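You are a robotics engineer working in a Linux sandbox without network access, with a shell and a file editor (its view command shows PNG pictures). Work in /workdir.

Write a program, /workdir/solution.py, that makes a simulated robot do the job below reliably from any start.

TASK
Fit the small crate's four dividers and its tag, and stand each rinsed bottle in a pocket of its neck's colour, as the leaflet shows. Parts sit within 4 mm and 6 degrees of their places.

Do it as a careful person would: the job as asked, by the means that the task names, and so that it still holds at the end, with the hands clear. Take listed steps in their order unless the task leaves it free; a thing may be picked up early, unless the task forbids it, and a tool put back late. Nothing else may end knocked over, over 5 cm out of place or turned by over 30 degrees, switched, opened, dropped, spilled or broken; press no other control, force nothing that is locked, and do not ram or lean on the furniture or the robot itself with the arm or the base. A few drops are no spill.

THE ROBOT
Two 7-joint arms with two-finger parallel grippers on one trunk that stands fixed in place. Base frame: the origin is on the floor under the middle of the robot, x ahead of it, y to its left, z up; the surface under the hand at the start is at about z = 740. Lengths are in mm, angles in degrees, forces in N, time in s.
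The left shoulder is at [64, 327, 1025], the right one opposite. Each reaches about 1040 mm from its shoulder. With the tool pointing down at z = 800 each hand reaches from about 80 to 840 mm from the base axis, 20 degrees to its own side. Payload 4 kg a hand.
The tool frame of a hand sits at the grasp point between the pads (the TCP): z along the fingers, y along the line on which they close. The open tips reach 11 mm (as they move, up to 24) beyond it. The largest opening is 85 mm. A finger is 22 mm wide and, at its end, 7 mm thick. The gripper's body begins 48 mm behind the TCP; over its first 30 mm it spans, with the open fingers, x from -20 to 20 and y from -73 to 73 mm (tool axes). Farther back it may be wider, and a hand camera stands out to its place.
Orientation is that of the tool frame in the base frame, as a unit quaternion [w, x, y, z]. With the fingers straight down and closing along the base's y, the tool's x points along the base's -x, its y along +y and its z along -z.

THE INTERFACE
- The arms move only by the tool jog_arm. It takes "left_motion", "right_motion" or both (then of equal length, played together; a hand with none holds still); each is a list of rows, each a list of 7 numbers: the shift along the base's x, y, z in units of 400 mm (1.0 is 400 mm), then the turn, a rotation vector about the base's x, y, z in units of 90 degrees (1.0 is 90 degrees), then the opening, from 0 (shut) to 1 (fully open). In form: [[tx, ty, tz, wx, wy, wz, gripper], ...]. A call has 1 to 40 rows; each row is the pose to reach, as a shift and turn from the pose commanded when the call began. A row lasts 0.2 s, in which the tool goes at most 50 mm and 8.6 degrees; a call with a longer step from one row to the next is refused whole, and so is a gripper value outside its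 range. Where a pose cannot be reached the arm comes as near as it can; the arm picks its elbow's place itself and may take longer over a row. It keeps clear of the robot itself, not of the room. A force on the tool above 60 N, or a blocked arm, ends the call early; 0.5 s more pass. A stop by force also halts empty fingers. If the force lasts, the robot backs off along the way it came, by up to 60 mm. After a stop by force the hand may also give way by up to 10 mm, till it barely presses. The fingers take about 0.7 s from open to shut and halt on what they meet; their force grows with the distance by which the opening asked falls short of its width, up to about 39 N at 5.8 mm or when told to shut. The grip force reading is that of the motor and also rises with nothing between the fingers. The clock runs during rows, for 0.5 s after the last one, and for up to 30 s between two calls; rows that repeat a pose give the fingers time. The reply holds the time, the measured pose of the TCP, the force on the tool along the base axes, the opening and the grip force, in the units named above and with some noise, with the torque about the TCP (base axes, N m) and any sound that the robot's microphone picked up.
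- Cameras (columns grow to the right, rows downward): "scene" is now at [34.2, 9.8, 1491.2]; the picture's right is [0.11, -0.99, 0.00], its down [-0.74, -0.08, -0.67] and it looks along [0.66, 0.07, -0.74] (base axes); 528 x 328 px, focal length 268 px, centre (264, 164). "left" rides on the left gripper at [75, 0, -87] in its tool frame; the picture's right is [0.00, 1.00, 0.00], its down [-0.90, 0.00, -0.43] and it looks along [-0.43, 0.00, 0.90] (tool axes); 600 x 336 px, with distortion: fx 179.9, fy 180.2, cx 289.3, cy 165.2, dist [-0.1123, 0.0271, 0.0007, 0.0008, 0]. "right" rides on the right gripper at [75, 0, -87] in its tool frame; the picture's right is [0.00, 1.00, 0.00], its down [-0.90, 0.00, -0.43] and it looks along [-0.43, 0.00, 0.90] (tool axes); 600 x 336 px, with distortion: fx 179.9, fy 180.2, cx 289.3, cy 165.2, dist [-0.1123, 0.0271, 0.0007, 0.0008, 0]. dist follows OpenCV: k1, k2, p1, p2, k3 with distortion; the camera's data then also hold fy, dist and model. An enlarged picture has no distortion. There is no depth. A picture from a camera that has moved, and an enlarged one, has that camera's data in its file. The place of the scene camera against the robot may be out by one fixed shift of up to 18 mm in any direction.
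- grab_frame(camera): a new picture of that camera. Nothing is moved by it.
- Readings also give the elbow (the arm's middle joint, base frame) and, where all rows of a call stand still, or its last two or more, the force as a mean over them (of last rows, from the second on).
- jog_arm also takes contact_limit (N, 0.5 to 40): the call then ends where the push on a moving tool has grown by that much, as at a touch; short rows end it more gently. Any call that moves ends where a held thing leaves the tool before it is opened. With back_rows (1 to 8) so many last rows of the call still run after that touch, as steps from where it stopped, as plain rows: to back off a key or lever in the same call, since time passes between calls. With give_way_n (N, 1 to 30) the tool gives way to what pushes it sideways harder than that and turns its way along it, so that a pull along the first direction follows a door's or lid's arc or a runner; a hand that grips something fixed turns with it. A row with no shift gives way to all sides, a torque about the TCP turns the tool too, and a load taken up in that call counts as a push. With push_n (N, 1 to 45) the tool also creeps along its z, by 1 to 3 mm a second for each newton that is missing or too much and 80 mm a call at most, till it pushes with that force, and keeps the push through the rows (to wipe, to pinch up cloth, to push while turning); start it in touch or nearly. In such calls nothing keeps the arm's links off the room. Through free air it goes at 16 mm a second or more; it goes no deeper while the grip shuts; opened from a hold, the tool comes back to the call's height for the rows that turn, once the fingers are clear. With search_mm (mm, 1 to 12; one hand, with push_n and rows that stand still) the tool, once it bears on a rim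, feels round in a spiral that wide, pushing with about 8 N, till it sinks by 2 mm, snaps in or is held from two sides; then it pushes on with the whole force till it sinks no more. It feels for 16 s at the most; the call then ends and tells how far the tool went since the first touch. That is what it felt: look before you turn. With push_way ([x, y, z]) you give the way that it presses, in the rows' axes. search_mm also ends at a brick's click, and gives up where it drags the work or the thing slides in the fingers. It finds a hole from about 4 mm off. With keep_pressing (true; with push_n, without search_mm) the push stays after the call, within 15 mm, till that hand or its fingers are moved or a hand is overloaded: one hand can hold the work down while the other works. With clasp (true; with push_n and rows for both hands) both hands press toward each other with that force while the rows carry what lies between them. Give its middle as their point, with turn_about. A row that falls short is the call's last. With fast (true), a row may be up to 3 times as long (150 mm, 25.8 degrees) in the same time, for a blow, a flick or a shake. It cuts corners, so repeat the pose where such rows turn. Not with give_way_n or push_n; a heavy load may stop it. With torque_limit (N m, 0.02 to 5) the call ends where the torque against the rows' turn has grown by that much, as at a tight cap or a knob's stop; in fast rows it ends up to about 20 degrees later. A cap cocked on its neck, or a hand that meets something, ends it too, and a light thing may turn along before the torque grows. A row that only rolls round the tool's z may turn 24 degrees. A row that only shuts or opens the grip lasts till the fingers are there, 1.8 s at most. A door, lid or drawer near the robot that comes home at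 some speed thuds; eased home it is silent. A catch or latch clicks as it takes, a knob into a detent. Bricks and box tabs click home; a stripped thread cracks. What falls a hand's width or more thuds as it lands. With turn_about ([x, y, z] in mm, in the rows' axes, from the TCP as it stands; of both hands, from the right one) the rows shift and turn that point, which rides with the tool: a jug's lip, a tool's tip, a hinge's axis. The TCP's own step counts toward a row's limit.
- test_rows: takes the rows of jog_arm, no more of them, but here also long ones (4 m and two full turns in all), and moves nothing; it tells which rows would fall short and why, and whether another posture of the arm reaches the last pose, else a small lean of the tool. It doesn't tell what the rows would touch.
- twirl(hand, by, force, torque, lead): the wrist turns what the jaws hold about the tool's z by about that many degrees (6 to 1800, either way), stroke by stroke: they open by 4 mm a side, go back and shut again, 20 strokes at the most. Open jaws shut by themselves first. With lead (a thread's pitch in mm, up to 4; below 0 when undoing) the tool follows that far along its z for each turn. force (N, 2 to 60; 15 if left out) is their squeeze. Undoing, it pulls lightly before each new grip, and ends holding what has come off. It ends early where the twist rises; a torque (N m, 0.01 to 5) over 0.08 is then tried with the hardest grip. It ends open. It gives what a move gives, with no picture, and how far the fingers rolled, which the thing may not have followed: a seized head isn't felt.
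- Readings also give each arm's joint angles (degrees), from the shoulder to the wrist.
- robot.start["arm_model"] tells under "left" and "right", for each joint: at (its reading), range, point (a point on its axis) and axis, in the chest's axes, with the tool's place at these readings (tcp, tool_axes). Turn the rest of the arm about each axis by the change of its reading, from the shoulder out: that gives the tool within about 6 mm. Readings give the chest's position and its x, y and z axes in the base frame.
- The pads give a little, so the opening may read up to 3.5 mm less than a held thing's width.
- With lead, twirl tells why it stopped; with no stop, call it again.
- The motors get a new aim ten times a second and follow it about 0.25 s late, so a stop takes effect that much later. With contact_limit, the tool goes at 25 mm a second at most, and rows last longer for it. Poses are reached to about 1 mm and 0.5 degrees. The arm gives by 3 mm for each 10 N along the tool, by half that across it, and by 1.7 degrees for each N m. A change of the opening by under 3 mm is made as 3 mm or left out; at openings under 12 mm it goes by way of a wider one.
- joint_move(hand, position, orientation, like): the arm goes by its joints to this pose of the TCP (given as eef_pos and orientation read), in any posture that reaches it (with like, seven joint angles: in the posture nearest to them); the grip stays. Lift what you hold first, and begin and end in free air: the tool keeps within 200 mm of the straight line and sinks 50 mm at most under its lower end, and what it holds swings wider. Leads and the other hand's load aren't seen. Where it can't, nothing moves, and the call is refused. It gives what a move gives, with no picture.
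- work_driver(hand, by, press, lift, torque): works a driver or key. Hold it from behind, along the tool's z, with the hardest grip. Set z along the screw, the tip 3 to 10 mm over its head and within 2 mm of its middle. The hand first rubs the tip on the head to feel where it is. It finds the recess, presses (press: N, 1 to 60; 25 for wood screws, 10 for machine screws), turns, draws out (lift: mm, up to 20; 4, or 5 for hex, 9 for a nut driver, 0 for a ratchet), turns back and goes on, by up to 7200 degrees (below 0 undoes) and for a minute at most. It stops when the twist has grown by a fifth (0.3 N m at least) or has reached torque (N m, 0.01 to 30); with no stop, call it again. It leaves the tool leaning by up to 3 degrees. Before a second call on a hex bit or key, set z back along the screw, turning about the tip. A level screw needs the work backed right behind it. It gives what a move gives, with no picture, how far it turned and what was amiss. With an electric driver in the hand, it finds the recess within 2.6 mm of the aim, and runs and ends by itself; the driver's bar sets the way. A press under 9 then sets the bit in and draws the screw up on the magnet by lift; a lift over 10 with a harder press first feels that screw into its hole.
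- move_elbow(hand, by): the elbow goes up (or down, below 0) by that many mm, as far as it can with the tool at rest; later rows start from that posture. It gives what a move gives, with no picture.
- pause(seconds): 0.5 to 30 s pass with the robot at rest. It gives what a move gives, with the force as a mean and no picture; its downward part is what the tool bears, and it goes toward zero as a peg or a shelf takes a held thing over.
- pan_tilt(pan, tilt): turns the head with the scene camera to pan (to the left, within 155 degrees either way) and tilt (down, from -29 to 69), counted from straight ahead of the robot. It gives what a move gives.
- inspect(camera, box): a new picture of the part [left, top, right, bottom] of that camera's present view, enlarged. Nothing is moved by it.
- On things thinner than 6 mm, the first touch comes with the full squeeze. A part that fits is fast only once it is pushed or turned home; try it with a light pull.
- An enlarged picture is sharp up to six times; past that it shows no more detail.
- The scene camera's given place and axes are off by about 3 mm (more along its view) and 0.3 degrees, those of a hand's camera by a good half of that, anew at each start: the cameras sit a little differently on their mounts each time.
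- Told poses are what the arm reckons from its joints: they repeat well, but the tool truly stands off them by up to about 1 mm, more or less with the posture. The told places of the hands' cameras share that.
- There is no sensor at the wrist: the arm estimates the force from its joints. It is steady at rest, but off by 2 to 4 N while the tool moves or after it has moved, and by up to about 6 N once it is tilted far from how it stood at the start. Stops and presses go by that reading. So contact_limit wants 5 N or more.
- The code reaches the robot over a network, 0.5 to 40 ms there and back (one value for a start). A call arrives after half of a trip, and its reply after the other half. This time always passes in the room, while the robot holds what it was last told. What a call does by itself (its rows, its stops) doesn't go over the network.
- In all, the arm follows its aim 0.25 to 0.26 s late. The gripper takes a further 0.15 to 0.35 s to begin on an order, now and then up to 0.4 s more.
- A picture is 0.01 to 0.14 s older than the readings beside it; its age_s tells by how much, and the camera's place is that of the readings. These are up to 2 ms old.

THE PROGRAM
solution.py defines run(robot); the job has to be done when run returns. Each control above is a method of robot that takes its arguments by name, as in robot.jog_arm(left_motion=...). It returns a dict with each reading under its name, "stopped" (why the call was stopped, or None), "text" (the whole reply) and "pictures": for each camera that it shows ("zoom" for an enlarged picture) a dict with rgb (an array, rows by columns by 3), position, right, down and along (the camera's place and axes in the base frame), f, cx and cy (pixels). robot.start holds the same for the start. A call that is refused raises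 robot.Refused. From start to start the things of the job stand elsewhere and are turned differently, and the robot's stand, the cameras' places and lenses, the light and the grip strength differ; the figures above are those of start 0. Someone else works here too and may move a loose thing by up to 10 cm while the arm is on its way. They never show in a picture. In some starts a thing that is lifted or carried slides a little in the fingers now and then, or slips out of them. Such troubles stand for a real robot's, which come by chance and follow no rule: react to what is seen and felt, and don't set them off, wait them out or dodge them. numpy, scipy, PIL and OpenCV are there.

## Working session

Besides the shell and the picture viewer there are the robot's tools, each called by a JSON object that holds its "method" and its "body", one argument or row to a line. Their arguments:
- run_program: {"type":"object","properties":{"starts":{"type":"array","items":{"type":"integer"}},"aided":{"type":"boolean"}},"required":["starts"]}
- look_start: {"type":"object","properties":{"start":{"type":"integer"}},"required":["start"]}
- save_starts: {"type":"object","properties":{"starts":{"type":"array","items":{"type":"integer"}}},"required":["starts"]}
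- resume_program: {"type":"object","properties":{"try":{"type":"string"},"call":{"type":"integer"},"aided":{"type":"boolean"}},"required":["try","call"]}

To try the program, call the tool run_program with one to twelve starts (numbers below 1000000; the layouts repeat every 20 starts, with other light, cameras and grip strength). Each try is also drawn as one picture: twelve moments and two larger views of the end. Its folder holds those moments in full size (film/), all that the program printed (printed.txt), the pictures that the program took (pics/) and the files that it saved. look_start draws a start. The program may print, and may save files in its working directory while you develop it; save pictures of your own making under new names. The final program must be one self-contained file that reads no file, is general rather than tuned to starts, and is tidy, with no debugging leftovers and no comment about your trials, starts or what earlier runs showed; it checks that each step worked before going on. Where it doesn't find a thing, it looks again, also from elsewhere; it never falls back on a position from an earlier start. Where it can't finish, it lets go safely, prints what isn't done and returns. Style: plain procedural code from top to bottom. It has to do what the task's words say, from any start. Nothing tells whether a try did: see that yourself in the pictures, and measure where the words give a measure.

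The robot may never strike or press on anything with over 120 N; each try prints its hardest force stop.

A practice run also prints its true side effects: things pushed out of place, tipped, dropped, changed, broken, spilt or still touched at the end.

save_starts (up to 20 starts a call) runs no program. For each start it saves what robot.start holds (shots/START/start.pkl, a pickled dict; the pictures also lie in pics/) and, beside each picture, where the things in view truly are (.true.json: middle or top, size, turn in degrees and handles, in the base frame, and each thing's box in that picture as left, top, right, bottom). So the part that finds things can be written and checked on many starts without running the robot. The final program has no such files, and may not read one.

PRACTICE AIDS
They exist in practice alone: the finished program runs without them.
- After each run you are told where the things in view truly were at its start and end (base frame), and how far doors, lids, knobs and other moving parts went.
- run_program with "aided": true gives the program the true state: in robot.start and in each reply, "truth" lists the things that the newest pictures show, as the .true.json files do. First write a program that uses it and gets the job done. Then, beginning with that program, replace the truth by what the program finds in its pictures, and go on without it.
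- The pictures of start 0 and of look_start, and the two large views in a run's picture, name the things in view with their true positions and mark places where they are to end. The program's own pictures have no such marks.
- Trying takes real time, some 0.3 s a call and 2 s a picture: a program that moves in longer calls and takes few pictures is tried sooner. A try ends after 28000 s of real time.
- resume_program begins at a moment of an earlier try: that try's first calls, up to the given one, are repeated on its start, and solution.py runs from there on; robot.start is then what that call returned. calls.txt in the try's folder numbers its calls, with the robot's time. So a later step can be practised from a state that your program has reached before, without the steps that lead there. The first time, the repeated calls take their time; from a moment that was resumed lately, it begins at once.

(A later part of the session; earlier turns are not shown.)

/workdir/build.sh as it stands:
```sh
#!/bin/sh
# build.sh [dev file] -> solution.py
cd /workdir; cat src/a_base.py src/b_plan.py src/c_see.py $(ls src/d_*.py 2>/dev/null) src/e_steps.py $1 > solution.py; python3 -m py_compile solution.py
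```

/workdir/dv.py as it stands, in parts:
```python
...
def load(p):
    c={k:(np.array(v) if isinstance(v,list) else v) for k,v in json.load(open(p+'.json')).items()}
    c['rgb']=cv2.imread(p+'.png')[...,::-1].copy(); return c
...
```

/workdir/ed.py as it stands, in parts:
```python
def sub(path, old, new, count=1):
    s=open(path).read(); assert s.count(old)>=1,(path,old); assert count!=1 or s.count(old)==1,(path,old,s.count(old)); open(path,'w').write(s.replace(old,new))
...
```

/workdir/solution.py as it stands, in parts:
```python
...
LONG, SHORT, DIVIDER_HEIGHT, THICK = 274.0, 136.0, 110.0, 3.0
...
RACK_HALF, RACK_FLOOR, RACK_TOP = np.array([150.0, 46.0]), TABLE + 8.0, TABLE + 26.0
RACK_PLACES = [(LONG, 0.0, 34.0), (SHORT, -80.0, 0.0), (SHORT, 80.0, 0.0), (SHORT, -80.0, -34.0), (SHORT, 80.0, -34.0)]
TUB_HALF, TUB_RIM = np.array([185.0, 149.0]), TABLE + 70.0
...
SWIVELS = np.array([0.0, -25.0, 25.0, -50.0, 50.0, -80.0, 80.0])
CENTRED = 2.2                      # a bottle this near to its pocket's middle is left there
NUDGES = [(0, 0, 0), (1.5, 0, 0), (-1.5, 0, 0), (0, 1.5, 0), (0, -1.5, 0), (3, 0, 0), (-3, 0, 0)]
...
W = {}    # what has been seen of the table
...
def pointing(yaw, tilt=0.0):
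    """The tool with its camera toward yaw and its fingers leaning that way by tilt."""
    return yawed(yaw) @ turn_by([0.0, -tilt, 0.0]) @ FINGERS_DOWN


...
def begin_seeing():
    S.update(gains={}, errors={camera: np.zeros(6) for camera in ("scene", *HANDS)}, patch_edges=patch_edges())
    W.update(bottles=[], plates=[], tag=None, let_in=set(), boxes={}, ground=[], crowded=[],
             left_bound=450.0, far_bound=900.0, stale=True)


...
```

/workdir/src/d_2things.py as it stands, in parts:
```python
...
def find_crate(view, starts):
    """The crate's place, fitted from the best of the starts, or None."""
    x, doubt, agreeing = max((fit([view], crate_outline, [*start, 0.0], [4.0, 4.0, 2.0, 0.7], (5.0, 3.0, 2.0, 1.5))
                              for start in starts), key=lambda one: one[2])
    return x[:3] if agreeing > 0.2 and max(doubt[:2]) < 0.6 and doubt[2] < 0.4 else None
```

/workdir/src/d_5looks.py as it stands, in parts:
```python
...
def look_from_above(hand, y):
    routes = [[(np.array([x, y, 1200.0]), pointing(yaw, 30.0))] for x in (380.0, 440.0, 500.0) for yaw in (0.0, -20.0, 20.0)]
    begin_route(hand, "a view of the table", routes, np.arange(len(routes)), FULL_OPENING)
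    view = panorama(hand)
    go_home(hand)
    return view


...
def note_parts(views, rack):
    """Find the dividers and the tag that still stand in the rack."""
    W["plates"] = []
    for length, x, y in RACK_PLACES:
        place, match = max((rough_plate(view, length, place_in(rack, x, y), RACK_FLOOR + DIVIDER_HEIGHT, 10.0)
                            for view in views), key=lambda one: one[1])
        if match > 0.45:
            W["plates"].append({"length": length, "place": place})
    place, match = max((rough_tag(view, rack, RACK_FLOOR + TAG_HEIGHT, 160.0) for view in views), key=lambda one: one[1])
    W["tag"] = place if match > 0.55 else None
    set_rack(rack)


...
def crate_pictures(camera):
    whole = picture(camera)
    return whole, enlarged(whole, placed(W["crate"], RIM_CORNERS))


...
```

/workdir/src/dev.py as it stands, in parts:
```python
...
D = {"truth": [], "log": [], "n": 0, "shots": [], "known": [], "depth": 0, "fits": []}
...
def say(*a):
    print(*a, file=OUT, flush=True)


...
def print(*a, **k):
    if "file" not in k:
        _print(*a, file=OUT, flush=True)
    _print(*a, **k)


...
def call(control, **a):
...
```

```bash
cd /workdir && sed -n 1,330p src/e_steps.py
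```

```text
# ---------------------------------------------------------------------------- taking and putting

def holding(hand):
    load = S["load"][hand]
    return load is not None and abs(opening(hand) - load["width"]) < max(1.5, 0.12 * load["width"])


def take(hand, what, grip, width):
    """Creep the last bit to a grip pose, shut the fingers and check what is between them."""
    move(hand, (grip[0] + 36.0 * unit(pose(hand)[0] - grip[0]), grip[1]), step=30.0)
    if feel(hand, grip) and np.linalg.norm(pose(hand)[0] - grip[0]) > 4.0:
        raise Setback(f"something is in the way of {what}")
    wide = S["grip"][hand]
    set_grip(hand, 0.0)
    S["load"][hand] = {"what": what, "width": width, "wide": wide, "trail": [pose(hand)]}
    if not holding(hand):
        raise Setback(f"{what} is not between the fingers")


def carry(hand, *poses, step=35.0):
    load = S["load"][hand]
    for goal in poses:
        move(hand, goal, step=step)
        load["trail"].append(goal)
        if not holding(hand):
            raise Setback(f"{load['what']} left the fingers")


def release(hand, away):
    """Open the fingers and draw them straight away."""
    set_grip(hand, S["load"][hand]["wide"])
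    S["load"][hand] = None
    move(hand, shifted(hand, away), step=30.0)


def lower_in(hand, entry, depth, slack, nudges):
    """Lower the load from the entry pose by depth, or to a touch within slack of that.

    Where it lands on a rim instead, it is lifted and tried again a little to the side.
    """
    for nudge in nudges:
        p, R = entry[0] + nudge, entry[1]
        move(hand, (p, R), step=20.0)
        touched = feel(hand, (p - UP * depth, R), first=26.0, last=14.0)
        if not holding(hand):
            raise Setback(f"{S['load'][hand]['what']} left the fingers")
        if not touched or pose(hand)[0][2] < p[2] - depth + slack:
            return
        move(hand, (p, R), step=20.0)
    raise Setback(f"{S['load'][hand]['what']} does not go in")


def press_home(hand, what, top, R):
    """Press on a part's top edge with shut fingers and tell by the touch that it is down."""
    tips = np.array([[x, 0.0, TIP] for x in (-11.0, 11.0)]) @ R.T
    goal = top - tips[tips[:, 2].argmin()] * [0.0, 0.0, 1.0] - tips.mean(0) * [1.0, 1.0, 0.0]
    set_grip(hand, 0.0)
    move(hand, (at_height(goal, pose(hand)[0][2]), R))
    touched = feel(hand, (goal - UP * 12.0, R), limit=10.0, last=20.0)
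    proud = pose(hand)[0][2] - goal[2]
    move(hand, shifted(hand, UP * 30.0))
    if not touched or proud > 3.5:
        raise Setback(f"{what} is not seated")


# ---------------------------------------------------------------------------- truing the cameras

def calibrate(hand):
    """Look at the crate with the hand rolled three ways to learn how its camera sits, and true the scene camera by it."""
    before, middle = W["crate"], at_height(W["crate"], RIM)
    toward = heading(middle - S["arm"][hand]["shoulder"])
    options = list(itertools.product((0, 14, 27, 40), (175.0, 215.0, 260.0), (0, -30, 30), (0, -40, 40)))
    routes = []
    for tilt, back, swivel, first in options:
        R = pointing(toward + swivel, tilt)
        routes.append([(middle - back * R[:, 2], R @ yawed(first + roll)) for roll in (-80.0, 0.0, 80.0)])
    costs = [tilt / 2.0 + (back - 175.0) / 5.0 + (abs(swivel) + abs(first)) / 20.0 for tilt, back, swivel, first in options]
    looks = []
    for goal in routes[begin_route(hand, "a view of the crate", routes, costs, FULL_OPENING)]:
        move(hand, goal)
        looks.append(crate_pictures(hand))
    go_home(hand)
    view = crate_pictures("scene")[1]
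    if find_crate(view, [before]) is None:
        raise Setback("the crate has been moved")
    true_hand_camera(hand, looks)
    W["stale"] = true_scene_camera(view, before, W["crate"]) > 4.0


# ---------------------------------------------------------------------------- bringing the crate into reach

def reach_left_over(crates):
    """For rows of crate places: how much of the arms' reach is left at the hardest job."""
    middle, along = crates[:, 0] + 1j * crates[:, 1], np.exp(1j * np.radians(crates[:, 2]))

    def left_over(hand, spot, height, lean, tilts):
        shoulder, tilts = S["arm"][hand]["shoulder"], np.radians(tilts)[:, None]
        wrist = spot + lean * WRIST_BACK * np.sin(tilts)
        rise_of_wrist = height + WRIST_BACK * np.cos(tilts) - shoulder[2]
        span = np.hypot(abs(wrist - complex(*shoulder[:2])), rise_of_wrist)
        return np.minimum(WRIST_REACH - span, W["left_bound"] - 75.0 - wrist.imag).max(0)

    left = [left_over("left", middle + offset * along, PLATE_CARRY, along * lean, PLATE_TILTS)
            for offset, lean in ((0.0, 1.0), (-PITCH, 1j), (PITCH, 1j))]
    for corner in (1.5 + 0.5j, 1.5 - 0.5j, -1.5 + 0.5j, -1.5 - 0.5j):
        spot = middle + corner * PITCH * along
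        inward = complex(*S["arm"]["left"]["shoulder"][:2]) - spot
        left.append(left_over("left", spot, BOTTLE_CARRY, inward / abs(inward), [BOTTLE_TILTS[-1] - 5.0]))
    left.append(np.maximum(*[left_over(hand, middle + HOLDER_X * along, TAG_CARRY, along, TAG_TILTS)
                             for hand in HANDS]))
    return np.min(left, axis=0)


def room_for_crate(crates):
    """For rows of crate places: how far its outline keeps from the table's ends and each other thing."""
    edge = np.linspace(-1.0, 1.0, 9)
    outline = np.concatenate([edge * CRATE_HALF[0] + side * 1j * CRATE_HALF[1] for side in (1, -1)]
                             + [side * CRATE_HALF[0] + 1j * edge[1:-1] * CRATE_HALF[1] for side in (1, -1)])
    flat = (crates[:, :1] + 1j * crates[:, 1:2]) + outline * np.exp(1j * np.radians(crates[:, 2:]))
    points = np.stack([flat.real, flat.imag, np.full(flat.shape, TABLE + 20.0)], -1)
    gaps = ([wall_distance(points) - 30.0] + [bottle_distance(points, bottle) for bottle in W["bottles"]]
            + [box_distance(points, *box) for name, box in W["boxes"].items() if name != "crate"])
    return np.stack(gaps, 1).min(2)


def better_crate_places():
    """Places to which the crate can be slid and where the jobs are in reach, with their costs."""
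    crate = W["crate"]
    changes = np.array(list(itertools.product(range(-200, 21, 10), range(-160, 161, 20), range(-105, 106, 15))))
    left = reach_left_over(crate + changes)
    useful = left > reach_left_over(crate[None])[0] + 10.0
    changes, left = changes[useful], left[useful]
    if len(changes) == 0:
        return [], []
    way = np.min([room_for_crate(crate + f * changes) for f in np.linspace(0.125, 1.0, 8)], axis=0)
    costs = (np.hypot(changes[:, 0], changes[:, 1]) / 20.0 + abs(changes[:, 2]) / 10.0
             + 2.0 * np.maximum(0.0, 25.0 - left) + np.maximum(0.0, 30.0 - way).max(1))
    fit = np.flatnonzero((way >= np.minimum(12.0, room_for_crate(crate[None]) - 1.0)).all(1))
    fit = fit[np.argsort(costs[fit])[:6]]
    return crate + changes[fit], costs[fit]


def wall_grip(crate, spot, yaw, lift=0.0):
    return placed(crate, [*spot, RIM - 4.0 + lift]), pointing(crate[2] + yaw)


def bring_crate_into_reach():
    """Where some job in the crate would be out of reach, take it by a wall and slide it nearer."""
    if any("side" in bottle for bottle in W["bottles"]) or reach_left_over(W["crate"][None])[0] >= 0.0:
        return
    crate = W["crate"]
    spots = [((x * PITCH, y * WALL_MIDDLE), yaw) for x in (-1.5, -0.5, 0.5, 1.5) for y in (1, -1) for yaw in (0, 180)]
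    options, routes, costs = [], [], []
    for (goal, cost), (spot, yaw) in itertools.product(zip(*better_crate_places()), spots):
        options.append((goal, spot, yaw))
        routes.append([wall_grip(crate, spot, yaw, 140.0)]
                      + [wall_grip(crate + f * (goal - crate), spot, yaw) for f in np.linspace(0.0, 1.0, 5)]
                      + [wall_grip(goal, spot, yaw, 60.0)])
        costs.append(cost + abs(spot[0]) / 10.0)
    if not routes:
        return
    goal, spot, yaw = options[begin_route("left", "the crate's wall", routes, costs, 36.0)]
    see_crate("left")
    crate = W["crate"]
    move("left", wall_grip(crate, spot, yaw, 50.0))
    take("left", "the crate's wall", wall_grip(crate, spot, yaw), WALL_THICK)
    S["load"]["left"]["trail"] = []
    move("left", wall_grip(crate, spot, yaw, 6.0))
    goal[2] = crate[2] + wrapped(goal[2] - crate[2])
    count = math.ceil(max(np.hypot(*(goal - crate)[:2]) / 10.0, abs(goal[2] - crate[2]) / 3.5))
    slide = [wall_grip(crate + k / count * (goal - crate), spot, yaw, 6.0) for k in range(1, count + 1)]
    stopped = send("left", slide + [wall_grip(goal, spot, yaw, lift) for lift in (6.0, 3.0, 0.0)], contact_limit=20.0)
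    release("left", UP * 140.0)
    if stopped:
        raise Setback("the crate met something while it was slid")
    set_crate(goal)
    see_crate("left")


# ---------------------------------------------------------------------------- the dividers

def groove(length, offset):
    """Where a divider belongs: x, y and yaw."""
    return place_in(W["crate"], offset, 0.0, 0.0 if length == LONG else 90.0)


def along_line(place, z, yaw, tilt):
    """The tool over a plate's middle and in its plane, turned the way that is nearer to yaw."""
    return at_height(place, z), pointing(place[2] + 180.0 * round((yaw - place[2]) / 180.0), tilt)


def plate_route(plate, target, yaws, tilt, height):
    """Look, over the rack, grip, lifted, carried, over the groove, lowered."""
    lowest = FLOOR + PLATE_GRIP if plate["length"] == LONG else FLOOR + DIVIDER_HEIGHT + TIP + 6.0
    p, R = along_line(plate["place"], RACK_FLOOR + DIVIDER_HEIGHT + 155.0, yaws[0], 0.0)
    return ([(p - (0.0 if plate["length"] == LONG else 45.0) * R[:, 0], R)]
            + [along_line(plate["place"], z, yaws[0], tilt)
               for z in (RACK_FLOOR + PLATE_GRIP + 50.0, RACK_FLOOR + PLATE_GRIP, height)]
            + [along_line(target, z, yaws[1], tilt) for z in (height, PLATE_CARRY, lowest)])


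def plate_cost(routes, length):
    """What speaks against routes for the divider that hangs from the hand."""
    P, R = sampled([route[3:6] for route in routes])
    along = np.cross(R[..., 1], UP)
    points = np.stack([P + t * along - UP * drop for t in np.linspace(-length / 2, length / 2, 11)
                       for drop in (0.0, 50.0, PLATE_GRIP)], -2)
    return penalty(clearance(points, 3.0, None).min(1), 6.0, 30.0)


def let_divider_in(what, length, offset):
    """Take a divider from the rack and lower it into its grooves; the hand stays over it."""
    target = groove(length, offset)
    options = [(plate, (plate["place"][2] + first, target[2] + second), tilt, height)
               for plate in W["plates"] if plate["length"] == length
               for first in (0.0, 180.0) for second in (0.0, 180.0)
               for tilt in PLATE_TILTS for height in (PLATE_CARRY, PLATE_CARRY + 112.0)
               if abs(wrapped(plate["place"][2] + first - target[2] - second)) < 150.0]
    if not options:
        raise Setback(f"{what} is not in the rack")
    routes = [plate_route(option[0], target, *option[1:]) for option in options]
    costs = plate_cost(routes, length) + [abs(tilt) / 2.0 + (height - PLATE_CARRY) / 8.0 for _, _, tilt, height in options]
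    plate, yaws, tilt, height = options[begin_route("left", what, routes, costs, PLATE_OPENING)]

    see_plate("left", plate)
    route = plate_route(plate, target, yaws, tilt, height)
    move("left", route[1])
    take("left", what, route[2], THICK - 0.3)
    carry("left", *route[3:6])
    W["plates"] = [one for one in W["plates"] if one is not plate]
    set_rack(W["boxes"]["rack"][0])

    see_crate("left")
    target = groove(length, offset)
    entry = along_line(target, PLATE_CARRY, yaws[1], tilt)
    nudges = np.array(NUDGES) @ yawed(target[2]).T
    lower_in("left", entry, entry[0][2] - route[6][0][2] + (3.0 if length == LONG else 0.0), 22.0, nudges)
    W["let_in"].add((length, offset))
    release("left", UP * (FLOOR + DIVIDER_HEIGHT + TIP + 25.0 - pose("left")[0][2]))


def fit_divider(length, offset):
    what = "the long divider" if length == LONG else "a short divider"
    if (length, offset) in W["let_in"]:
        routes = [[along_line(groove(length, offset), z, groove(length, offset)[2] + turn, tilt) for z in (PLATE_CARRY, RIM)]
                  for tilt in PLATE_TILTS for turn in (0.0, 180.0)]
        begin_route("left", what, routes, np.arange(len(routes)), 0.0)
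        see_crate("left")
    else:
        bring_crate_into_reach()
        let_divider_in(what, length, offset)
    press_home("left", what, at_height(groove(length, offset), FLOOR + DIVIDER_HEIGHT), pose("left")[1])
    move("left", (at_height(pose("left")[0], PLATE_CARRY), pose("left")[1]))
    view = see_crate("left")
    if not divider_shows(view, length, groove(length, offset)):
        raise Setback(f"{what} is not in its grooves")


# ---------------------------------------------------------------------------- the bottles

def level_path(start, goal, spare):
    """The corners of a level path for a carried bottle, round those that stand."""
    shoulder = S["arm"]["left"]["shoulder"][:2]
    ends = np.array([start[:2], goal[:2]])
    grid = np.mgrid[220:900:40, -300:600:40].reshape(2, -1).T
    out = np.linalg.norm(grid - shoulder, axis=1)
    usable = ((out > 260.0) & (out < np.linalg.norm(ends - shoulder, axis=1).max())
              & (grid[:, 0] < ends[:, 0].max() + 30.0) & (grid[:, 1] < W["left_bound"] - 110.0))
    nodes = np.vstack([ends, grid[usable]])
    gap = np.full((len(nodes), len(nodes)), 999.0)
    for bottle in W["bottles"]:
        if bottle is not spare and is_upright(bottle):
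            gap = np.minimum(gap, segment_distance(bottle["foot"][:2], nodes[:, None], nodes[None]))
    cost = (np.linalg.norm(nodes[:, None] - nodes[None], axis=-1) + 60.0
            + 10.0 * penalty(gap, 56.0, 68.0) + 4.0 * np.maximum(0.0, 90.0 - gap))
    total, before = dijkstra(cost, indices=1, return_predecessors=True)
    if total[0] > 10.0 * UNFIT:
        raise Setback("the bottles leave no way through")
    path = [0]
    while path[-1] != 1:
        path.append(before[path[-1]])
    return nodes[path]


def delivery(corners, target, yaws, tilt):
    """The poses along a level path, turning evenly from one yaw to the other, and down to the target."""
    run = np.cumsum([0.0, *np.linalg.norm(np.diff(corners, axis=0), axis=1)])
    turned = yaws[0] + wrapped(yaws[1] - yaws[0]) * run / max(run[-1], 1.0)
    return ([(at_height(corner, BOTTLE_CARRY), pointing(yaw, tilt)) for corner, yaw in zip(corners, turned)]
            + [(target + UP * COLLAR_GRIP, pointing(turned[-1], tilt))])


def outward(point):
    return heading(point - S["arm"]["left"]["shoulder"])


def collar_look(foot, R):
    """A pose over an upright bottle from which the hand's camera sees the collar from the side."""
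    ahead = np.cross(R[:, 1], -UP)
    offset = R @ CAMERA @ ahead
    shift = max(0.0, 65.0 - offset) if offset > 40.0 else -70.0 - offset
    return foot + (COLLAR_GRIP + 70.0) * UP + shift * ahead, R


def grip_collar(bottle, R):
    grip = bottle["foot"] + COLLAR_GRIP * bottle["axis"]
    move("left", (grip + 70.0 * UP, R))
    take("left", f"the {bottle['colour']} bottle", (grip, R), 2 * COLLAR_RADIUS)


def take_by_collar(bottle, target, yaws, strictness):
    """Take an upright bottle so that it can go on to the target; return the yaws and tilt for that."""
    what = f"the {bottle['colour']} bottle"
    corners = level_path(bottle["foot"], target, bottle)
    options, routes, costs = [], [], []
    for first, second, tilt in itertools.product(yaws, SWIVELS, BOTTLE_TILTS):
        p, R = bottle["foot"] + COLLAR_GRIP * bottle["axis"], pointing(first, tilt)
        options.append(((first, outward(target) + second), tilt))
        way = delivery(corners, target, *options[-1])
        routes.append([collar_look(bottle["foot"], R), (p + 70.0 * UP, R), (p, R), *way,
                       (way[-1][0] + 70.0 * UP, way[-1][1]), collar_look(target, way[-1][1])])
        costs.append(tilt / 3.0 + abs(second) / 20.0 + strictness * abs(first - yaws[0]))
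    chosen = options[begin_route("left", what, routes, costs, COLLAR_OPENING, bottle)]
    see_bottle("left", bottle)
    grip_collar(bottle, pointing(chosen[0][0], chosen[1]))
    S["load"]["left"].update(bottle=bottle, tilt=chosen[1])
    return chosen


def bottle_cost(routes, bottle):
```

```bash
cd /workdir && sed -n 331,600p src/e_steps.py; cat src/dev.py
```

```text
    """What speaks against routes for the bottle that the hand holds by its body."""
    P, R = sampled([route[2:] for route in routes])
    axes = np.array([route[1][1].T @ bottle["axis"] for route in routes])
    heights = np.array([20.0, 60.0, 100.0, 140.0, 180.0, 215.0]) - BODY_GRIP
    points = P[..., None, :] + heights[:, None] * np.einsum("nkij,nj->nki", R, axes)[..., None, :]
    gap = np.minimum(clearance(points, BOTTLE_RADIUS, bottle), low_clearance(points, BOTTLE_RADIUS))
    return penalty(gap.min(1), 8.0, 25.0)


def upending_route(bottle, side, spot, yaw):
    """Look, grip, lifted and held out upright, for a lying bottle."""
    p, across = bottle["foot"] + BODY_GRIP * bottle["axis"], np.cross(UP, bottle["axis"])
    off_middle = np.dot(p - at_height(W["boxes"]["tub"][0], p[2]), across)
    lean = 0.12 * np.sign(off_middle) if 80.0 < abs(off_middle) < 170.0 else 0.0     # away from the tub's wall
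    R = frame(lean * across - UP, side * bottle["axis"])
    return [(p - 150.0 * R[:, 2] + 20.0 * R[:, 0], R), (p - BODY_SHORT * R[:, 2], R), (at_height(p, HAND_OVER), R),
            (at_height(spot, HAND_OVER), frame(yawed(yaw)[:, 0], side * UP))]


def hold_out_upright(bottle):
    """The right hand takes a lying bottle and holds it out upright; return the yaw of its fingers."""
    what = f"the lying {bottle['colour']} bottle"
    options = list(itertools.product((1, -1), itertools.product((380, 450, 520), (-40, -110, -180, -250)), (70, 90, 110)))
    routes = [upending_route(bottle, *option) for option in options]
    spans = [wrist_span("left", at_height(spot, BOTTLE_CARRY), pointing(yaw - 90.0, 12.0)) for _, spot, yaw in options]
    costs = (bottle_cost(routes, bottle) + penalty(WRIST_REACH + 20.0 - np.array(spans), 0.0, 70.0)
             + [8.0 * (side < 0) for side, _, _ in options])
    routes = [route + [(route[-1][0] - 100.0 * route[-1][1][:, 2], route[-1][1])] for route in routes]
    side, spot, yaw = options[begin_route("right", what, routes, costs, BODY_OPENING, bottle)]

    see_bottle("right", bottle)
    route = upending_route(bottle, side, spot, yaw)
    move("right", (route[1][0] - 70.0 * route[1][1][:, 2], route[1][1]))
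    take("right", what, route[1], 2 * BOTTLE_RADIUS)
    carry("right", *route[2:])
    p, R = pose("right")
    bottle["axis"] = side * R[:, 0]
    bottle["foot"] = p + BODY_SHORT * R[:, 2] - BODY_GRIP * bottle["axis"]
    return yaw


def set_bottle_down(bottle, target, R, nudges):
    """Lower the bottle that the left hand holds over the target until it stands, and let go."""
    lower_in("left", (at_height(target, BOTTLE_CARRY), R), BOTTLE_CARRY - target[2] - COLLAR_GRIP + 6.0, 34.0, nudges)
    bottle.update(foot=at_height(pose("left")[0], target[2]), axis=UP)
    release("left", UP * 70.0)


def centre_in_pocket(bottle, side, R):
    """Look where a bottle stands in its pocket, and lift it to the middle while it is off."""
    for _ in range(6):
        move("left", collar_look(bottle["foot"], R))
        see_crate("left")
        see_bottle("left", bottle)
        miss = at_height(pocket(W["crate"], bottle["colour"], side) - bottle["foot"], 0.0)
        if np.linalg.norm(miss) > 16.0:
            raise Setback(f"the {bottle['colour']} bottle does not stand in its pocket")
        if np.linalg.norm(miss) < CENTRED:
            bottle["side"] = side
            return
        grip_collar(bottle, R)
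        grip = pose("left")[0]
        move("left", (grip + 6.0 * UP, R), (grip + 6.0 * UP + miss, R))
        feel("left", (grip + miss - 3.0 * UP, R), last=9.0)
        bottle["foot"] = bottle["foot"] + miss
        release("left", UP * 70.0)
    raise Setback(f"the {bottle['colour']} bottle does not stay in the middle of its pocket")


def free_spot(bottle):
    """A clear place on which to stand a bottle: between things, so that the table is sure to be there."""
    spots = np.mgrid[200:900:15, -100:600:15, int(TABLE):int(TABLE) + 1].reshape(3, -1).T.astype(float)
    spots = spots[Delaunay(W["ground"]).find_simplex(spots[:, :2]) >= 0]
    room = [wall_distance(spots) - 30.0] + [box_distance(spots, *box) - 20.0 for box in W["boxes"].values()]
    room += [bottle_distance(spots + 25.0 * UP, one) for one in W["bottles"] if one is not bottle]
    out = np.linalg.norm((spots - S["arm"]["left"]["shoulder"])[:, :2], axis=1)
    worth = np.minimum(np.min(room, axis=0), 110.0) - 0.5 * np.maximum(0.0, abs(out - 480.0) - 130.0)
    if worth.max() < BOTTLE_RADIUS + 10.0:
        raise Setback("there is no room on the table for a bottle")
    return spots[worth.argmax()]


def stand_on_table(bottle, target, yaws, tilt):
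    carry("left", *delivery(level_path(pose("left")[0], target, bottle), target, yaws, tilt)[:-1])
    set_bottle_down(bottle, target, pose("left")[1], np.zeros((1, 3)))


def make_room():
    """Stand the bottle that is nearest to where a hand found no way somewhere else."""
    crowded, W["crowded"] = W["crowded"], []
    loose = [bottle for bottle in W["bottles"] if is_upright(bottle) and "side" not in bottle]
    gaps = [np.linalg.norm(crowded - bottle["foot"][:2], axis=1).min() for bottle in loose]
    near = [k for k in np.argsort(gaps) if 25.0 < gaps[k] < 220.0]
    if near:
        bottle = loose[near[0]]
        target = free_spot(bottle)
        stand_on_table(bottle, target, *take_by_collar(bottle, target, outward(bottle["foot"]) + SWIVELS, 0.05))


def crate_bottle(colour, rank):
    """Stand a bottle in the far (rank 0) or the near (rank 1) pocket of its colour."""
    bring_crate_into_reach()
    sides = sorted((1, -1), key=lambda side: -np.linalg.norm(pocket(W["crate"], colour, side) - S["arm"]["left"]["shoulder"]))
    mine = [bottle for bottle in W["bottles"] if bottle["colour"] == colour]
    free = [side for side in sides if all(bottle.get("side") != side for bottle in mine)]
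    if len(free) < 2 - rank:
        return
    waiting = [bottle for bottle in mine if "side" not in bottle]
    if not waiting:
        raise Setback(f"no {colour} bottle is to be seen")
    side, target = free[0], pocket(W["crate"], colour, free[0])
    bottle = min(waiting, key=lambda bottle: (not is_upright(bottle), np.linalg.norm(bottle["foot"] - target)))

    if is_upright(bottle):
        yaws, tilt = take_by_collar(bottle, target, outward(bottle["foot"]) + SWIVELS, 0.05)
    else:
        rise("left")
        if np.linalg.norm(pose("left")[0][:2] - S["arm"]["right"]["shoulder"][:2]) < 650.0:
            go_home("left")
        yaws = hold_out_upright(bottle) - 90.0 + np.array([0, -12, 12])
        yaws, tilt = take_by_collar(bottle, target, yaws, 1.5)
        S["load"]["right"]["wide"] = FULL_OPENING
        release("right", -100.0 * pose("right")[1][:, 2])
    carry("left", *delivery(level_path(pose("left")[0], target, bottle), target, yaws, tilt)[:-1])

    see_crate("left")
    target = pocket(W["crate"], colour, side)
    set_bottle_down(bottle, target, pointing(yaws[1], tilt), 2.5 * np.array(NUDGES) @ yawed(W["crate"][2]).T)
    centre_in_pocket(bottle, side, pointing(yaws[1], tilt))
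    go_home("right")


# ---------------------------------------------------------------------------- the tag

def edge_grip(place, z, toward, tilt):
    """The tool at the tag's edges, its fingers leaning toward that heading; under 0 the camera is behind."""
    yaw = place[2] + 90.0 + 180.0 * round((toward - place[2] - 90.0) / 180.0)
    return at_height(place, z) - 3.0 * yawed(yaw)[:, 0], pointing(yaw + 180.0 * (tilt < 0), tilt)


def holder():
    return place_in(W["crate"], HOLDER_X, 0.0, 90.0)


def tag_route(toward, tilt):
    """Look, over the rack, grip, lifted, beside the crate, off the holder, lowered."""
    p, R = edge_grip(W["tag"], RACK_FLOOR + TAG_GRIP, toward, tilt)
    look = pointing(heading(np.cross(R[:, 1], -UP)), min(tilt, -10.0))
    over, out = edge_grip(holder(), TAG_CARRY, W["crate"][2] + 180.0, tilt), yawed(W["crate"][2])[:, 0]
    return [(p - 90.0 * look[:, 2], look), (p - 60.0 * R[:, 2], R), (p, R), (at_height(p, CLUTTER_TOP + 50.0), R),
            (at_height(over[0], CLUTTER_TOP + 50.0) + 30.0 * out, over[1]), (over[0] + 12.0 * out, over[1]),
            (at_height(over[0], HOLDER_FLOOR + TAG_GRIP + 5.0), over[1])]


def let_tag_in():
    """Take the tag from the rack by its edges and lower it into its holder; return the hand, which stays over it."""
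    if W["tag"] is None:
        raise Setback("the tag is not in the rack")
    options = [(W["tag"][2] + turn, sign * tilt) for turn in (90.0, -90.0) for sign in (-1, 1) for tilt in TAG_TILTS
               if abs(wrapped(W["tag"][2] + turn - W["crate"][2] - 180.0)) < 150.0]
    routes = [tag_route(*option) for option in options]
    routes = [route[:3] + [within_reach_of_either(goal) for goal in route[3:5]] + route[5:] for route in routes]
    costs = [abs(tilt) / 4.0 for _, tilt in options]
    hand = min(HANDS, key=lambda hand: choose(hand, routes, costs, TAG_OPENING)[2])
    toward, tilt = options[begin_route(hand, "the tag", routes, costs, TAG_OPENING)]

    see_tag(hand)
    route = tag_route(toward, tilt)
    move(hand, route[1])
    take(hand, "the tag", route[2], TAG_WIDTH)
    carry(hand, *[within_reach(hand, *goal) for goal in route[3:5]], route[5])

    see_crate(hand)
    entry = edge_grip(holder(), HOLDER_TOP + TAG_GRIP + 7.0, W["crate"][2] + 180.0, tilt)
    move(hand, (entry[0] + 8.0 * yawed(W["crate"][2])[:, 0], entry[1]), step=20.0)
    nudges = np.array(NUDGES) @ yawed(holder()[2]).T
    lower_in(hand, entry, entry[0][2] - route[6][0][2], 10.0, 0.7 * nudges)
    W["let_in"].add("tag")
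    release(hand, UP * 40.0)
    return hand


def fit_tag():
    for hand in HANDS:
        go_home(hand)
    if "tag" in W["let_in"] and W["tag"] is None:
        routes = [[edge_grip(holder(), z, W["crate"][2] + 180.0, sign * tilt) for z in (TAG_CARRY, RIM + 50.0)]
                  for tilt in TAG_TILTS for sign in (-1, 1)]
        hand = min(HANDS, key=lambda hand: choose(hand, routes, np.arange(len(routes)), 0.0)[2])
        begin_route(hand, "the tag", routes, np.arange(len(routes)), 0.0)
        see_crate(hand)
    else:
        hand = let_tag_in()
    press_home(hand, "the tag", at_height(holder(), HOLDER_FLOOR + TAG_HEIGHT), pose(hand)[1])


def within_reach_of_either(goal):
    return min((within_reach(hand, *goal) for hand in HANDS), key=lambda near: np.linalg.norm(near[0] - goal[0]))


# ---------------------------------------------------------------------------- the job

def put_back(hand):
    """Return what the hand holds to where it came from, or stand a bottle on the table."""
    load = S["load"][hand]
    if "bottle" in load:
        target = free_spot(load["bottle"])
        yaws = heading(np.cross(pose(hand)[1][:, 1], -UP)), outward(target)
        move(hand, (at_height(pose(hand)[0], BOTTLE_CARRY), pose(hand)[1]))
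        stand_on_table(load["bottle"], target, yaws, load["tilt"])
    elif load["trail"]:
        move(hand, *load["trail"][:0:-1], step=30.0)
        feel(hand, load["trail"][0])


def let_go(hand):
    if S["load"][hand] is not None:
        release(hand, UP * 60.0)


def clear_hands():
    """Leave both hands empty and out of the way, whatever went before."""
    for hand in HANDS:
        steps = [put_back] if holding(hand) and not (hand == "left" and holding("right")) else []
        for step in steps + [let_go, go_home]:
            try:
                step(hand)
            except (Setback, S["robot"].Refused) as trouble:
                print(f"While clearing the {hand} hand: {trouble}")


def attempt(what, step, *arguments):
    """Do a step; after a setback, clear the hands, look at everything anew and try again."""
    for tries in range(5):
        try:
            if W["stale"]:
                survey(thorough=tries >= 2)
            if len(W["crowded"]):
                make_room()
            step(*arguments)
            return True
        except (Setback, S["robot"].Refused) as trouble:
            print(f"Setback with {what}: {trouble}")
            clear_hands()
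            W["stale"] = True
    return False


def run(robot):
    S.update(robot=robot, now=robot.start, load=dict.fromkeys(HANDS), grip=dict.fromkeys(HANDS, FULL_OPENING),
             arm={hand: read_arm_model(robot.start, hand) for hand in HANDS}, aim={})
    for hand in HANDS:
        note_aim(hand)
    begin_seeing()
    clear_hands()
    for hand in ("right", "left"):
        attempt(f"the {hand} camera", calibrate, hand)
    steps = [("the long divider", fit_divider, LONG, 0.0)]
    steps += [(f"short divider {k + 1}", fit_divider, SHORT, (k - 1) * PITCH) for k in range(3)]
    steps += [(f"{colour} bottle {rank + 1}", crate_bottle, colour, rank) for colour in COLOURS for rank in (0, 1)]
    steps += [("the tag", fit_tag)]
    undone = [step[0] for step in itertools.dropwhile(lambda step: attempt(*step), steps)]
    clear_hands()
    print("Not done: " + ", ".join(undone) if undone else "The dividers, the bottles and the tag are in the crate.")


# ======== development hooks ========
import pickle, time, os
D = {"truth": [], "log": [], "n": 0, "shots": [], "known": [], "depth": 0, "fits": []}
_call = call
np.set_printoptions(precision=1, suppress=True, linewidth=220)
OUT = open("log.txt", "w")


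def say(*a):
    print(*a, file=OUT, flush=True)


_print = print


def print(*a, **k):
    if "file" not in k:
        _print(*a, file=OUT, flush=True)
    _print(*a, **k)


def note_truth(truth):
    for t in truth:
        c = np.array(t["centre"], float)
        D["truth"] = [u for u in D["truth"] if not (u["name"] == t["name"] and np.linalg.norm(u["centre"] - c) < 12)] + [t]
        if not any(u["name"] == t["name"] and np.linalg.norm(u["centre"] - c) < 6 for u in D["known"]):
            near = [h for h in HANDS if "load" in S and S["load"][h] and np.linalg.norm(pose(h)[0] - c) < 130]
            inside = "crate" in W and box_distance(c - 20 * UP, *W["boxes"]["crate"]) < 3 and t["name"] != "small crate"
            if D["n"] > 30:
                say("HELD" if near else "INSIDE" if inside else "NEW", t["name"], t["centre"], t.get("yaw"), t.get("tilt"),
                    (c - pose(near[0])[0]) @ pose(near[0])[1] if near else "", "call", D["n"])
            D["known"].append(t)


def call(control, **a):
    r = _call(control, **a)
    D["n"] += 1
    if control in ("grab_frame", "inspect"):
        name = "zoom" if control == "inspect" else a["camera"]
        D["shots"].append(dict({k: v for k, v in r["pictures"][name].items() if k != "rgb"}, camera=a["camera"], name=name, n=D["n"]))
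        note_truth(r.get("truth", []))
    if control in ("jog_arm", "joint_move"):
        h = a.get("hand") or ("left" if "left_motion" in a else "right")
        say(f"  #{D['n']} t={r['time']} {control[:3]} {h[0]} p={r[h+'_eef_pos']} F={r[h+'_contact_force']} M={r[h+'_moment']} o={r[h+'_opening']} q={np.round(r[h+'_joint angles']).astype(int).tolist()}",
            "lim" if "contact_limit" in a else "", (r["stopped"] or "")[:90])
        extra = [l for l in r["text"].split("\n") if "sound" in l or "short" in l or "heard" in l]
        if extra: say("     TEXT", extra)
    return r


_fit = fit


def fit(*a):
    r = _fit(*a); D["fits"].append(r); return r


def nearest(name, p):
    ts = [t for t in D["truth"] if t["name"] == name]
    return min(ts, key=lambda t: np.linalg.norm(np.array(t["centre"])[:2] - p[:2])) if ts else None


def off(place, name, back=0.0):
    t = nearest(name, place)
    if t is None: return "-"
    e = np.array([place[0] - t["centre"][0], place[1] - t["centre"][1], 0]) @ yawed(t["yaw"]) + [back, 0, 0]
    return np.array([e[0], e[1], (place[2] - t["yaw"] + 90) % 180 - 90])


def boff(b):
    t = nearest(b["colour"] + "-necked bottle", b["foot"] + 114 * b["axis"])
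    return "-" if t is None else b["foot"] + 114 * b["axis"] - t["centre"]


def report(kind, a):
    q = " ".join(f"{r[2]:.2f}" for r in D["fits"][-4:])
    if kind == "survey":
        say("SURVEY crate", W.get("crate"), off(W["crate"], "small crate", 4.5) if "crate" in W else "", "plates", len(W["plates"]), "tag", W["tag"], "scene", S["errors"]["scene"][:3],
            "bottles", len(W["bottles"]), *[f"{b['colour'][:2]}{'S' if is_upright(b) else 'L'}{boff(b)}" for b in W["bottles"] if "side" not in b])
    if kind == "calibrate":
        say("CALIB", a[0], np.array2string(S["errors"][a[0]], precision=2), "crate", off(W["crate"], "small crate", 4.5), "scene", S["errors"]["scene"][:3], q)
    if kind == "see_crate":
        say("CRATE", a[0], (S["load"][a[0]] or {}).get("what"), off(W["crate"], "small crate", 4.5), q, "SCENE" * (len(D["fits"]) > 2))
    if kind == "see_plate":
        say("PLATE", off(a[1]["place"], "long divider" if a[1]["length"] == LONG else "short divider"), q, D["fits"][-1][1] if D["fits"] else "")
    if kind == "see_bottle":
        b = a[1]; miss = min(np.linalg.norm((b["foot"] - pocket(W["crate"], b["colour"], s))[:2]) for s in (1, -1))
        say("BOTTLE", a[0], b["colour"], b["foot"], boff(b), f"{max([r[2] for r in D['fits']] + [0]):.2f}", f"MISS {miss:.1f}" if miss < 30 and b["foot"][2] < 760 else "")
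    if kind == "see_tag":
        say("TAG", off(W["tag"], "crate tag"), q)
    if kind == "divider_shows":
        say("DIVIDER", q, D["fits"][-1][0] - a[2])


def logged(kind):
    inner = globals()[kind]

    def outer(*a, **k):
        first = len(D["shots"]); D["fits"] = []
        if kind != "divider_shows": D["truth"] = []
        entry = pickle.loads(pickle.dumps(dict(kind=kind, n=D["n"], world=W, errors=S["errors"], args=[x for x in a if not (isinstance(x, dict) and "rgb" in x)],
                                               load={h: (S["load"][h] or {}).get("what") for h in HANDS})))
        try:
            return inner(*a, **k)
        finally:
            report(kind, a)
            D["log"].append(dict(entry, first=first, last=len(D["shots"]), truth=D["truth"], now={k: v for k, v in S["now"].items() if k not in ("pictures", "text", "arm_model", "truth")}))
            pickle.dump(dict(log=D["log"], shots=D["shots"], gains=S["gains"]), open("log.pkl", "wb"))
    globals()[kind] = outer


for kind in ("survey", "calibrate", "see_crate", "see_plate", "see_bottle", "see_tag", "divider_shows"):
    logged(kind)

_attempt = attempt


def attempt(what, step, *a):
    say("=====", what, "t", S["now"]["time"], "cpu", round(time.process_time()))
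    return _attempt(what, step, *a)


_choose = choose


def choose(hand, routes, costs, width, spare=None):
    b = _choose(hand, routes, costs, width, spare)
    say("CHOOSE", hand, len(routes), "->", b[0], "cost", round(float(b[2]), 1), "prior", None if b[0] is None else round(float(costs[b[0]]), 1), b[1])
    return b
```

```bash
cd /workdir && cat ed.py lg.py rs.sh st.py && ls runs | tail -20 && ls shots | head -50 | tr '\n' ' '
```

```text
def sub(path, old, new, count=1):
    s=open(path).read(); assert s.count(old)>=1,(path,old); assert count!=1 or s.count(old)==1,(path,old,s.count(old)); open(path,'w').write(s.replace(old,new))
def between(path, start, end, new):
    s=open(path).read(); i=s.index(start); j=s.index(end,i) if end else len(s); open(path,'w').write(s[:i]+new+s[j:])
A,B,C,E,D='src/a_base.py','src/b_plan.py','src/c_see.py','src/e_steps.py','src/dev.py'
"""offline access to dev logs (log.pkl)"""
from tr import loadsol, draw, tile
import glob,os,pickle,cv2,numpy as np
np.set_printoptions(precision=2,suppress=True,linewidth=200)
def runs(*pre): return sorted(d for p in pre for d in glob.glob(f'runs/{p}*') if os.path.exists(d+'/log.pkl'))
def logs(run,*kinds):
    P=pickle.load(open(run+'/log.pkl','rb'))
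    files=sorted(glob.glob(run+'/pics/*.png'),key=lambda f:int(os.path.basename(f).split('_')[0]))
    files=[f for f in files if not os.path.basename(f).startswith('000_')]
    for s,f in zip(P['shots'],files): s['file']=f; assert f.endswith(s['name']+'.png'),(f,s['name'])
    for i,l in enumerate(P['log']): l.update(shots=P['shots'][l['first']:l['last']],gains=P['gains'],run=run,i=i)
    return [l for l in P['log'] if not kinds or l['kind'] in kinds]
def setup(m,l):
    """state as before the look; returns its pictures, developed"""
    m.W.clear(); m.W.update(pickle.loads(pickle.dumps(l['world']))); m.S.update(gains=dict(l['gains']),errors={k:v.copy() for k,v in l['errors'].items()},patch_edges=m.patch_edges(),
        load={h:({'what':w} if w else None) for h,w in l['load'].items()})
    return [m.developed(s['camera'],dict(s,rgb=cv2.imread(s['file'])[...,::-1].copy())) for s in l['shots']]
def named(l,n): return [t for t in l['truth'] if t['name']==n]
def nearest(l,n,p): return min(named(l,n),key=lambda t:np.linalg.norm(np.array(t['centre'])[:2]-p[:2]))
def tplace(t): return np.array([*t['centre'][:2],t['yaw']],float)
def tcrate(m,l): return m.place_in(tplace(named(l,'small crate')[0]),-4.5,0)
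def bgr(v,sc=1): return cv2.resize((np.clip(v['rgb'][...,::-1],0,1)*255).astype(np.uint8),None,fx=sc,fy=sc,interpolation=cv2.INTER_CUBIC)
#!/bin/sh
# summary of runs PREFIX
for d in runs/$1*; do echo "== $d $(tail -1 $d/printed.txt | cut -c1-60)"; grep -h -E "^(Setback|While|Traceback|NEW|     TEXT)" $d/log.txt | grep -v -E "NEW (marble|leaflet|centring|small tub|divider rack)" | cut -c1-190 | head -${2:-8}; done
"""statistics of the looks in runs PREFIX..."""
import sys,glob,re,numpy as np,collections
np.set_printoptions(precision=2,suppress=True,linewidth=200)
R=collections.defaultdict(list); who=collections.defaultdict(list)
def vec(s): return [float(x) for x in s.split()]
for d in sorted(d for p in sys.argv[1:] for d in glob.glob(f'runs/{p}*')):
  for l in open(d+'/log.txt'):
    B=re.findall(r'\[([^\]]*)\]',l); rest=re.sub(r'\[[^\]]*\]','',l); Q=[float(x) for x in re.findall(r'\d\.\d\d\b',rest)]; k=None
    try:
        if l.startswith('PLATE'): k,row='plate',vec(B[0])+Q[-1:]
        if l.startswith('CRATE') and B: k,row='crate '+('scene' if 'SCENE' in l else 'empty' if 'None' in l else l.split()[4].strip('[')[:3]),vec(B[0])+[max(Q)]
        if l.startswith('BOTTLE') and len(B)>1: z=vec(B[0])[2]; k,row='bottle '+('lying' if 'right' in l else 'held' if z>800 else 'placed' if 'MISS' in l else 'stand'),vec(B[1])+Q[:1]
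        if l.startswith('TAG'): k,row='tag',vec(B[0])+Q[-1:]
        if l.startswith('DIVIDER'): k,row='divider',vec(B[0])+Q[-1:]
        if l.startswith('CALIB'): k,row='calib',vec(B[1])+Q[-2:-1]
        if l.startswith('HELD') and 'divider' in l: k,row='held divider',vec(B[1])
        if l.startswith('HELD') and 'tag' in l: k,row='held tag',vec(B[1])
    except Exception as e: pass
    if k: R[k].append(row); who[k].append(d.split('start')[1])
for k in sorted(R):
    n=max(map(len,R[k])); who[k]=[w for w,r in zip(who[k],R[k]) if len(r)==n]; a=np.array([r for r in R[k] if len(r)==n]); print(f'{k:14s}{len(a):4d} mean',a.mean(0),'sd',a.std(0),'min',a.min(0),'max',a.max(0),'lowest in',who[k][a[:,-1].argmin()])
012_start114
012_start115
012_start116
012_start117
012_start118
012_start119
013_start122
013_start125
014_start121
014_start123
014_start124
014_start126
014_start127
014_start128
014_start129
014_start130
014_start131
014_start132
014_start133
014_start134
0 1 10 11 12 13 14 15 16 17 18 19 2 3 4 5 6 7 8 9 
```

```bash
cd /workdir && export OMP_NUM_THREADS=1 && python3 - <<'E'
import json,glob,numpy as np,math
for s in range(20):
    f=sorted(glob.glob(f'shots/{s}/pics/*scene*.true.json'))
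    t=json.load(open(f[0]))
    if isinstance(t,dict): t=t.get('things',t)
    r=[x for x in t if 'rack' in x['name']]
    if not r: print(s,'no rack'); continue
    r=r[0]; a=math.radians(r['yaw']); R=np.array([[math.cos(a),-math.sin(a)],[math.sin(a),math.cos(a)]])
    out=[]
    for x in t:
        if 'divider' in x['name'] or 'tag' in x['name']:
            out.append((x['name'][:1],np.round((np.array(x['centre'][:2])-r['centre'][:2])@R).astype(int).tolist()))
    print(s,np.round(r['centre']).tolist(),r['yaw'],out)
print(set(x['name'] for x in t))
E
```

```text
0 [476.0, 143.0, 753.0] -89.0 [('l', [0, 34]), ('s', [-80, 0]), ('s', [80, 1]), ('s', [-81, -34]), ('c', [79, -33]), ('d', [0, 0])]
1 [404.0, 139.0, 753.0] -94.0 [('l', [0, 34]), ('s', [-80, -1]), ('s', [80, 1]), ('s', [-80, -35]), ('c', [81, -33]), ('d', [0, 0])]
2 [396.0, 101.0, 753.0] -101.0 [('l', [-1, 35]), ('s', [-81, 1]), ('s', [79, 0]), ('s', [-80, -34]), ('c', [80, -34]), ('d', [0, 0])]
3 [535.0, 170.0, 753.0] -69.0 [('l', [0, 34]), ('s', [-79, 0]), ('s', [80, 0]), ('s', [-79, -34]), ('c', [80, -34]), ('d', [0, 0])]
4 [377.0, 157.0, 753.0] -88.0 [('l', [-1, 34]), ('s', [-80, -1]), ('s', [80, 0]), ('s', [-80, -35]), ('c', [80, -34]), ('d', [0, 0])]
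5 no rack
6 [386.0, 78.0, 753.0] -92.0 [('l', [0, 34]), ('s', [-80, 0]), ('s', [80, 1]), ('s', [-80, -34]), ('c', [80, -33]), ('d', [0, 0])]
7 [298.0, 67.0, 753.0] -89.0 [('l', [1, 34]), ('s', [-80, -1]), ('s', [80, 0]), ('s', [-80, -35]), ('c', [80, -34]), ('d', [0, 0])]
8 [410.0, 62.0, 753.0] -102.0 [('l', [0, 35]), ('s', [-81, 0]), ('s', [80, 1]), ('s', [-81, -35]), ('c', [80, -34]), ('d', [0, 0])]
9 [494.0, 175.0, 753.0] -90.0 [('l', [0, 34]), ('s', [-80, 0]), ('s', [80, 0]), ('s', [-80, -34]), ('c', [80, -34]), ('d', [0, 0])]
10 [425.0, 106.0, 753.0] -90.0 [('l', [1, 34]), ('s', [-80, 0]), ('s', [80, 0]), ('s', [-80, -34]), ('c', [80, -34]), ('d', [0, 0])]
11 [519.0, 110.0, 753.0] -95.0 [('l', [0, 34]), ('s', [-80, 1]), ('s', [79, -1]), ('s', [-80, -33]), ('c', [79, -34]), ('d', [0, 0])]
12 [501.0, 73.0, 753.0] -96.0 [('l', [-1, 34]), ('s', [-80, 0]), ('s', [80, 0]), ('s', [-80, -35]), ('c', [80, -34]), ('d', [0, 0])]
13 [432.0, 209.0, 753.0] -91.0 [('l', [0, 34]), ('s', [-80, 1]), ('s', [80, -1]), ('s', [-80, -33]), ('c', [80, -35]), ('d', [0, 0])]
14 [426.0, 68.0, 753.0] -89.0 [('l', [0, 34]), ('s', [-80, -1]), ('s', [80, 1]), ('s', [-80, -35]), ('c', [80, -33]), ('d', [0, 0])]
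15 [359.0, 174.0, 753.0] -86.0 [('l', [0, 34]), ('s', [-80, 1]), ('s', [80, 0]), ('s', [-81, -33]), ('c', [80, -34]), ('d', [0, 0])]
16 [346.0, 103.0, 753.0] -91.0 [('l', [0, 34]), ('s', [-80, 0]), ('s', [80, -1]), ('s', [-80, -34]), ('c', [80, -35]), ('d', [0, 0])]
17 no rack
18 no rack
19 [447.0, 113.0, 753.0] -97.0 [('l', [0, 34]), ('s', [-80, 0]), ('s', [81, 1]), ('s', [-79, -34]), ('c', [81, -33]), ('d', [0, 0])]
{'green-necked bottle', 'short divider', 'pink-necked bottle', 'divider rack', 'crate tag', 'long divider', 'purple-necked bottle', 'orange-necked bottle', 'small crate', 'small tub'}
```

```bash
cd /workdir && cp -r src src_bak6 && python3 - <<'E'
from ed import *
sub('src/d_2things.py',"max(doubt[:2]) < 0.6 and doubt[2] < 0.4","max(doubt[:2]) < 1.0 and doubt[2] < 0.5")
sub(A,"RACK_PLACES = [(LONG, 0.0, 34.0), (SHORT, -80.0, 0.0), (SHORT, 80.0, 0.0), (SHORT, -80.0, -34.0), (SHORT, 80.0, -34.0)]",
"RACK_SLOTS = [(LONG, 0.0, 34.0), (SHORT, -80.0, 0.0), (SHORT, 80.0, 0.0), (SHORT, -80.0, -34.0)]")
L='src/d_5looks.py'
sub(L,"""    for length, x, y in RACK_PLACES:
        place, match""","""    for slot in sorted(set(RACK_SLOTS) - W["emptied"]):
        length, x, y = slot
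        place, match""")
sub(L,"""{"length": length, "place": place})""","""{"length": length, "place": place, "slot": slot})""")
sub(C,"let_in=set(),","let_in=set(), emptied=set(),")
sub(E,"""    W["let_in"].add((length, offset))
""","""    W["let_in"].add((length, offset))
    W["emptied"].add(plate["slot"])
""")
sub(L,"pointing(yaw, 30.0))] for x in (380.0, 440.0, 500.0)","pointing(yaw, 40.0))] for x in (400.0, 450.0, 500.0)")
sub(A,"CENTRED = 2.2 ","CENTRED = 2.0 ")
E
cat >> src/dev.py <<'E'


_run = run


def run(robot):
    _run(robot)
    say("FINAL PICTURE", D["n"])
    try:
        call("pan_tilt", pan=2.0, tilt=50.0)
        crate_pictures("scene")
    except Exception as e:
        say("final picture failed", e)
E
./build.sh && cp solution.py /tmp/final_a.py && ./build.sh src/dev.py && grep -n "slot" src/truth.py | head; cat src/truth.py | head -50
```

```text
# ======== truth-based looks, for fake.py only ========
import time
D = {}
np.set_printoptions(precision=1, suppress=True, linewidth=220)
def named(name): return [t for t in S["robot"].truth() if t["name"] == name]
def tplace(t): return np.array([*t["centre"][:2], t["yaw"]], float)
def tcrate(): return place_in(tplace(named("small crate")[0]), -4.5, 0)
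def survey(thorough):
    if S.get("try_above"):
        globals()["panorama"] = lambda c: None
        look_from_above("right", -200.0); look_from_above("left", 220.0)
    W["bottles"] = [b for b in W["bottles"] if "side" in b]
    set_crate(tcrate()); set_tub(tplace(named("small tub")[0]))
    W["plates"] = [{"length": LONG if t["name"][0] == "l" else SHORT, "place": tplace(t)} for t in named("long divider") + named("short divider")
                   if box_distance(np.array(t["centre"], float), *W["boxes"]["crate"]) > 0]
    rk = named("divider rack")
    set_rack(tplace(rk[0]) if rk else W["boxes"]["rack"][0] if "rack" in W["boxes"] else place_in(tplace(named("long divider")[0]), 0, -34))
    W["tag"] = tplace(named("crate tag")[0])
    for t in S["robot"].T:
        if t["name"].endswith("bottle"):
            b = {"colour": t["name"].split("-")[0], "foot": t["p"] - 114 * t["R"][:, 2], "axis": t["R"][:, 2]}
            if all(np.linalg.norm(o["foot"] - b["foot"]) > 20 for o in W["bottles"]): W["bottles"].append(b)
    note_ground(); W["stale"] = False
    print("SURVEY", W["crate"], len(W["plates"]), len(W["bottles"]), W["left_bound"], "reach", reach_left_over(W["crate"][None]))
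def crate_pictures(c): return None, None
def find_crate(*a): return 1
def true_hand_camera(*a): pass
def true_scene_camera(*a): return 0
def see_crate(hand): set_crate(tcrate())
def see_plate(*a): pass
def see_tag(*a): pass
def divider_shows(*a): return True
def see_bottle(hand, bottle):
    mid = bottle["foot"] + 114 * bottle["axis"]
    t = min(named(bottle["colour"] + "-necked bottle"), key=lambda t: np.linalg.norm(t["centre"] - mid))
    bottle["foot"] = bottle["foot"] + t["centre"] - mid
_choose = choose
def choose(hand, routes, costs, width, spare=None):
    b = _choose(hand, routes, costs, width, spare)
    print("CHOOSE", hand, len(routes), "->", b[0], "cost", round(float(b[2]), 1), "prior", None if b[0] is None else round(float(costs[b[0]]), 1), b[1])
    return b
_attempt = attempt
def attempt(what, step, *a):
    print("=====", what, "t", S["now"]["time"]); return _attempt(what, step, *a)
```

```bash
cd /workdir && sed -i 's/"place": tplace(t)} for t in named("long divider")/"place": tplace(t), "slot": None} for t in named("long divider")/' src/truth.py && ./build.sh src/dev.py
```

```text
(no output)
```

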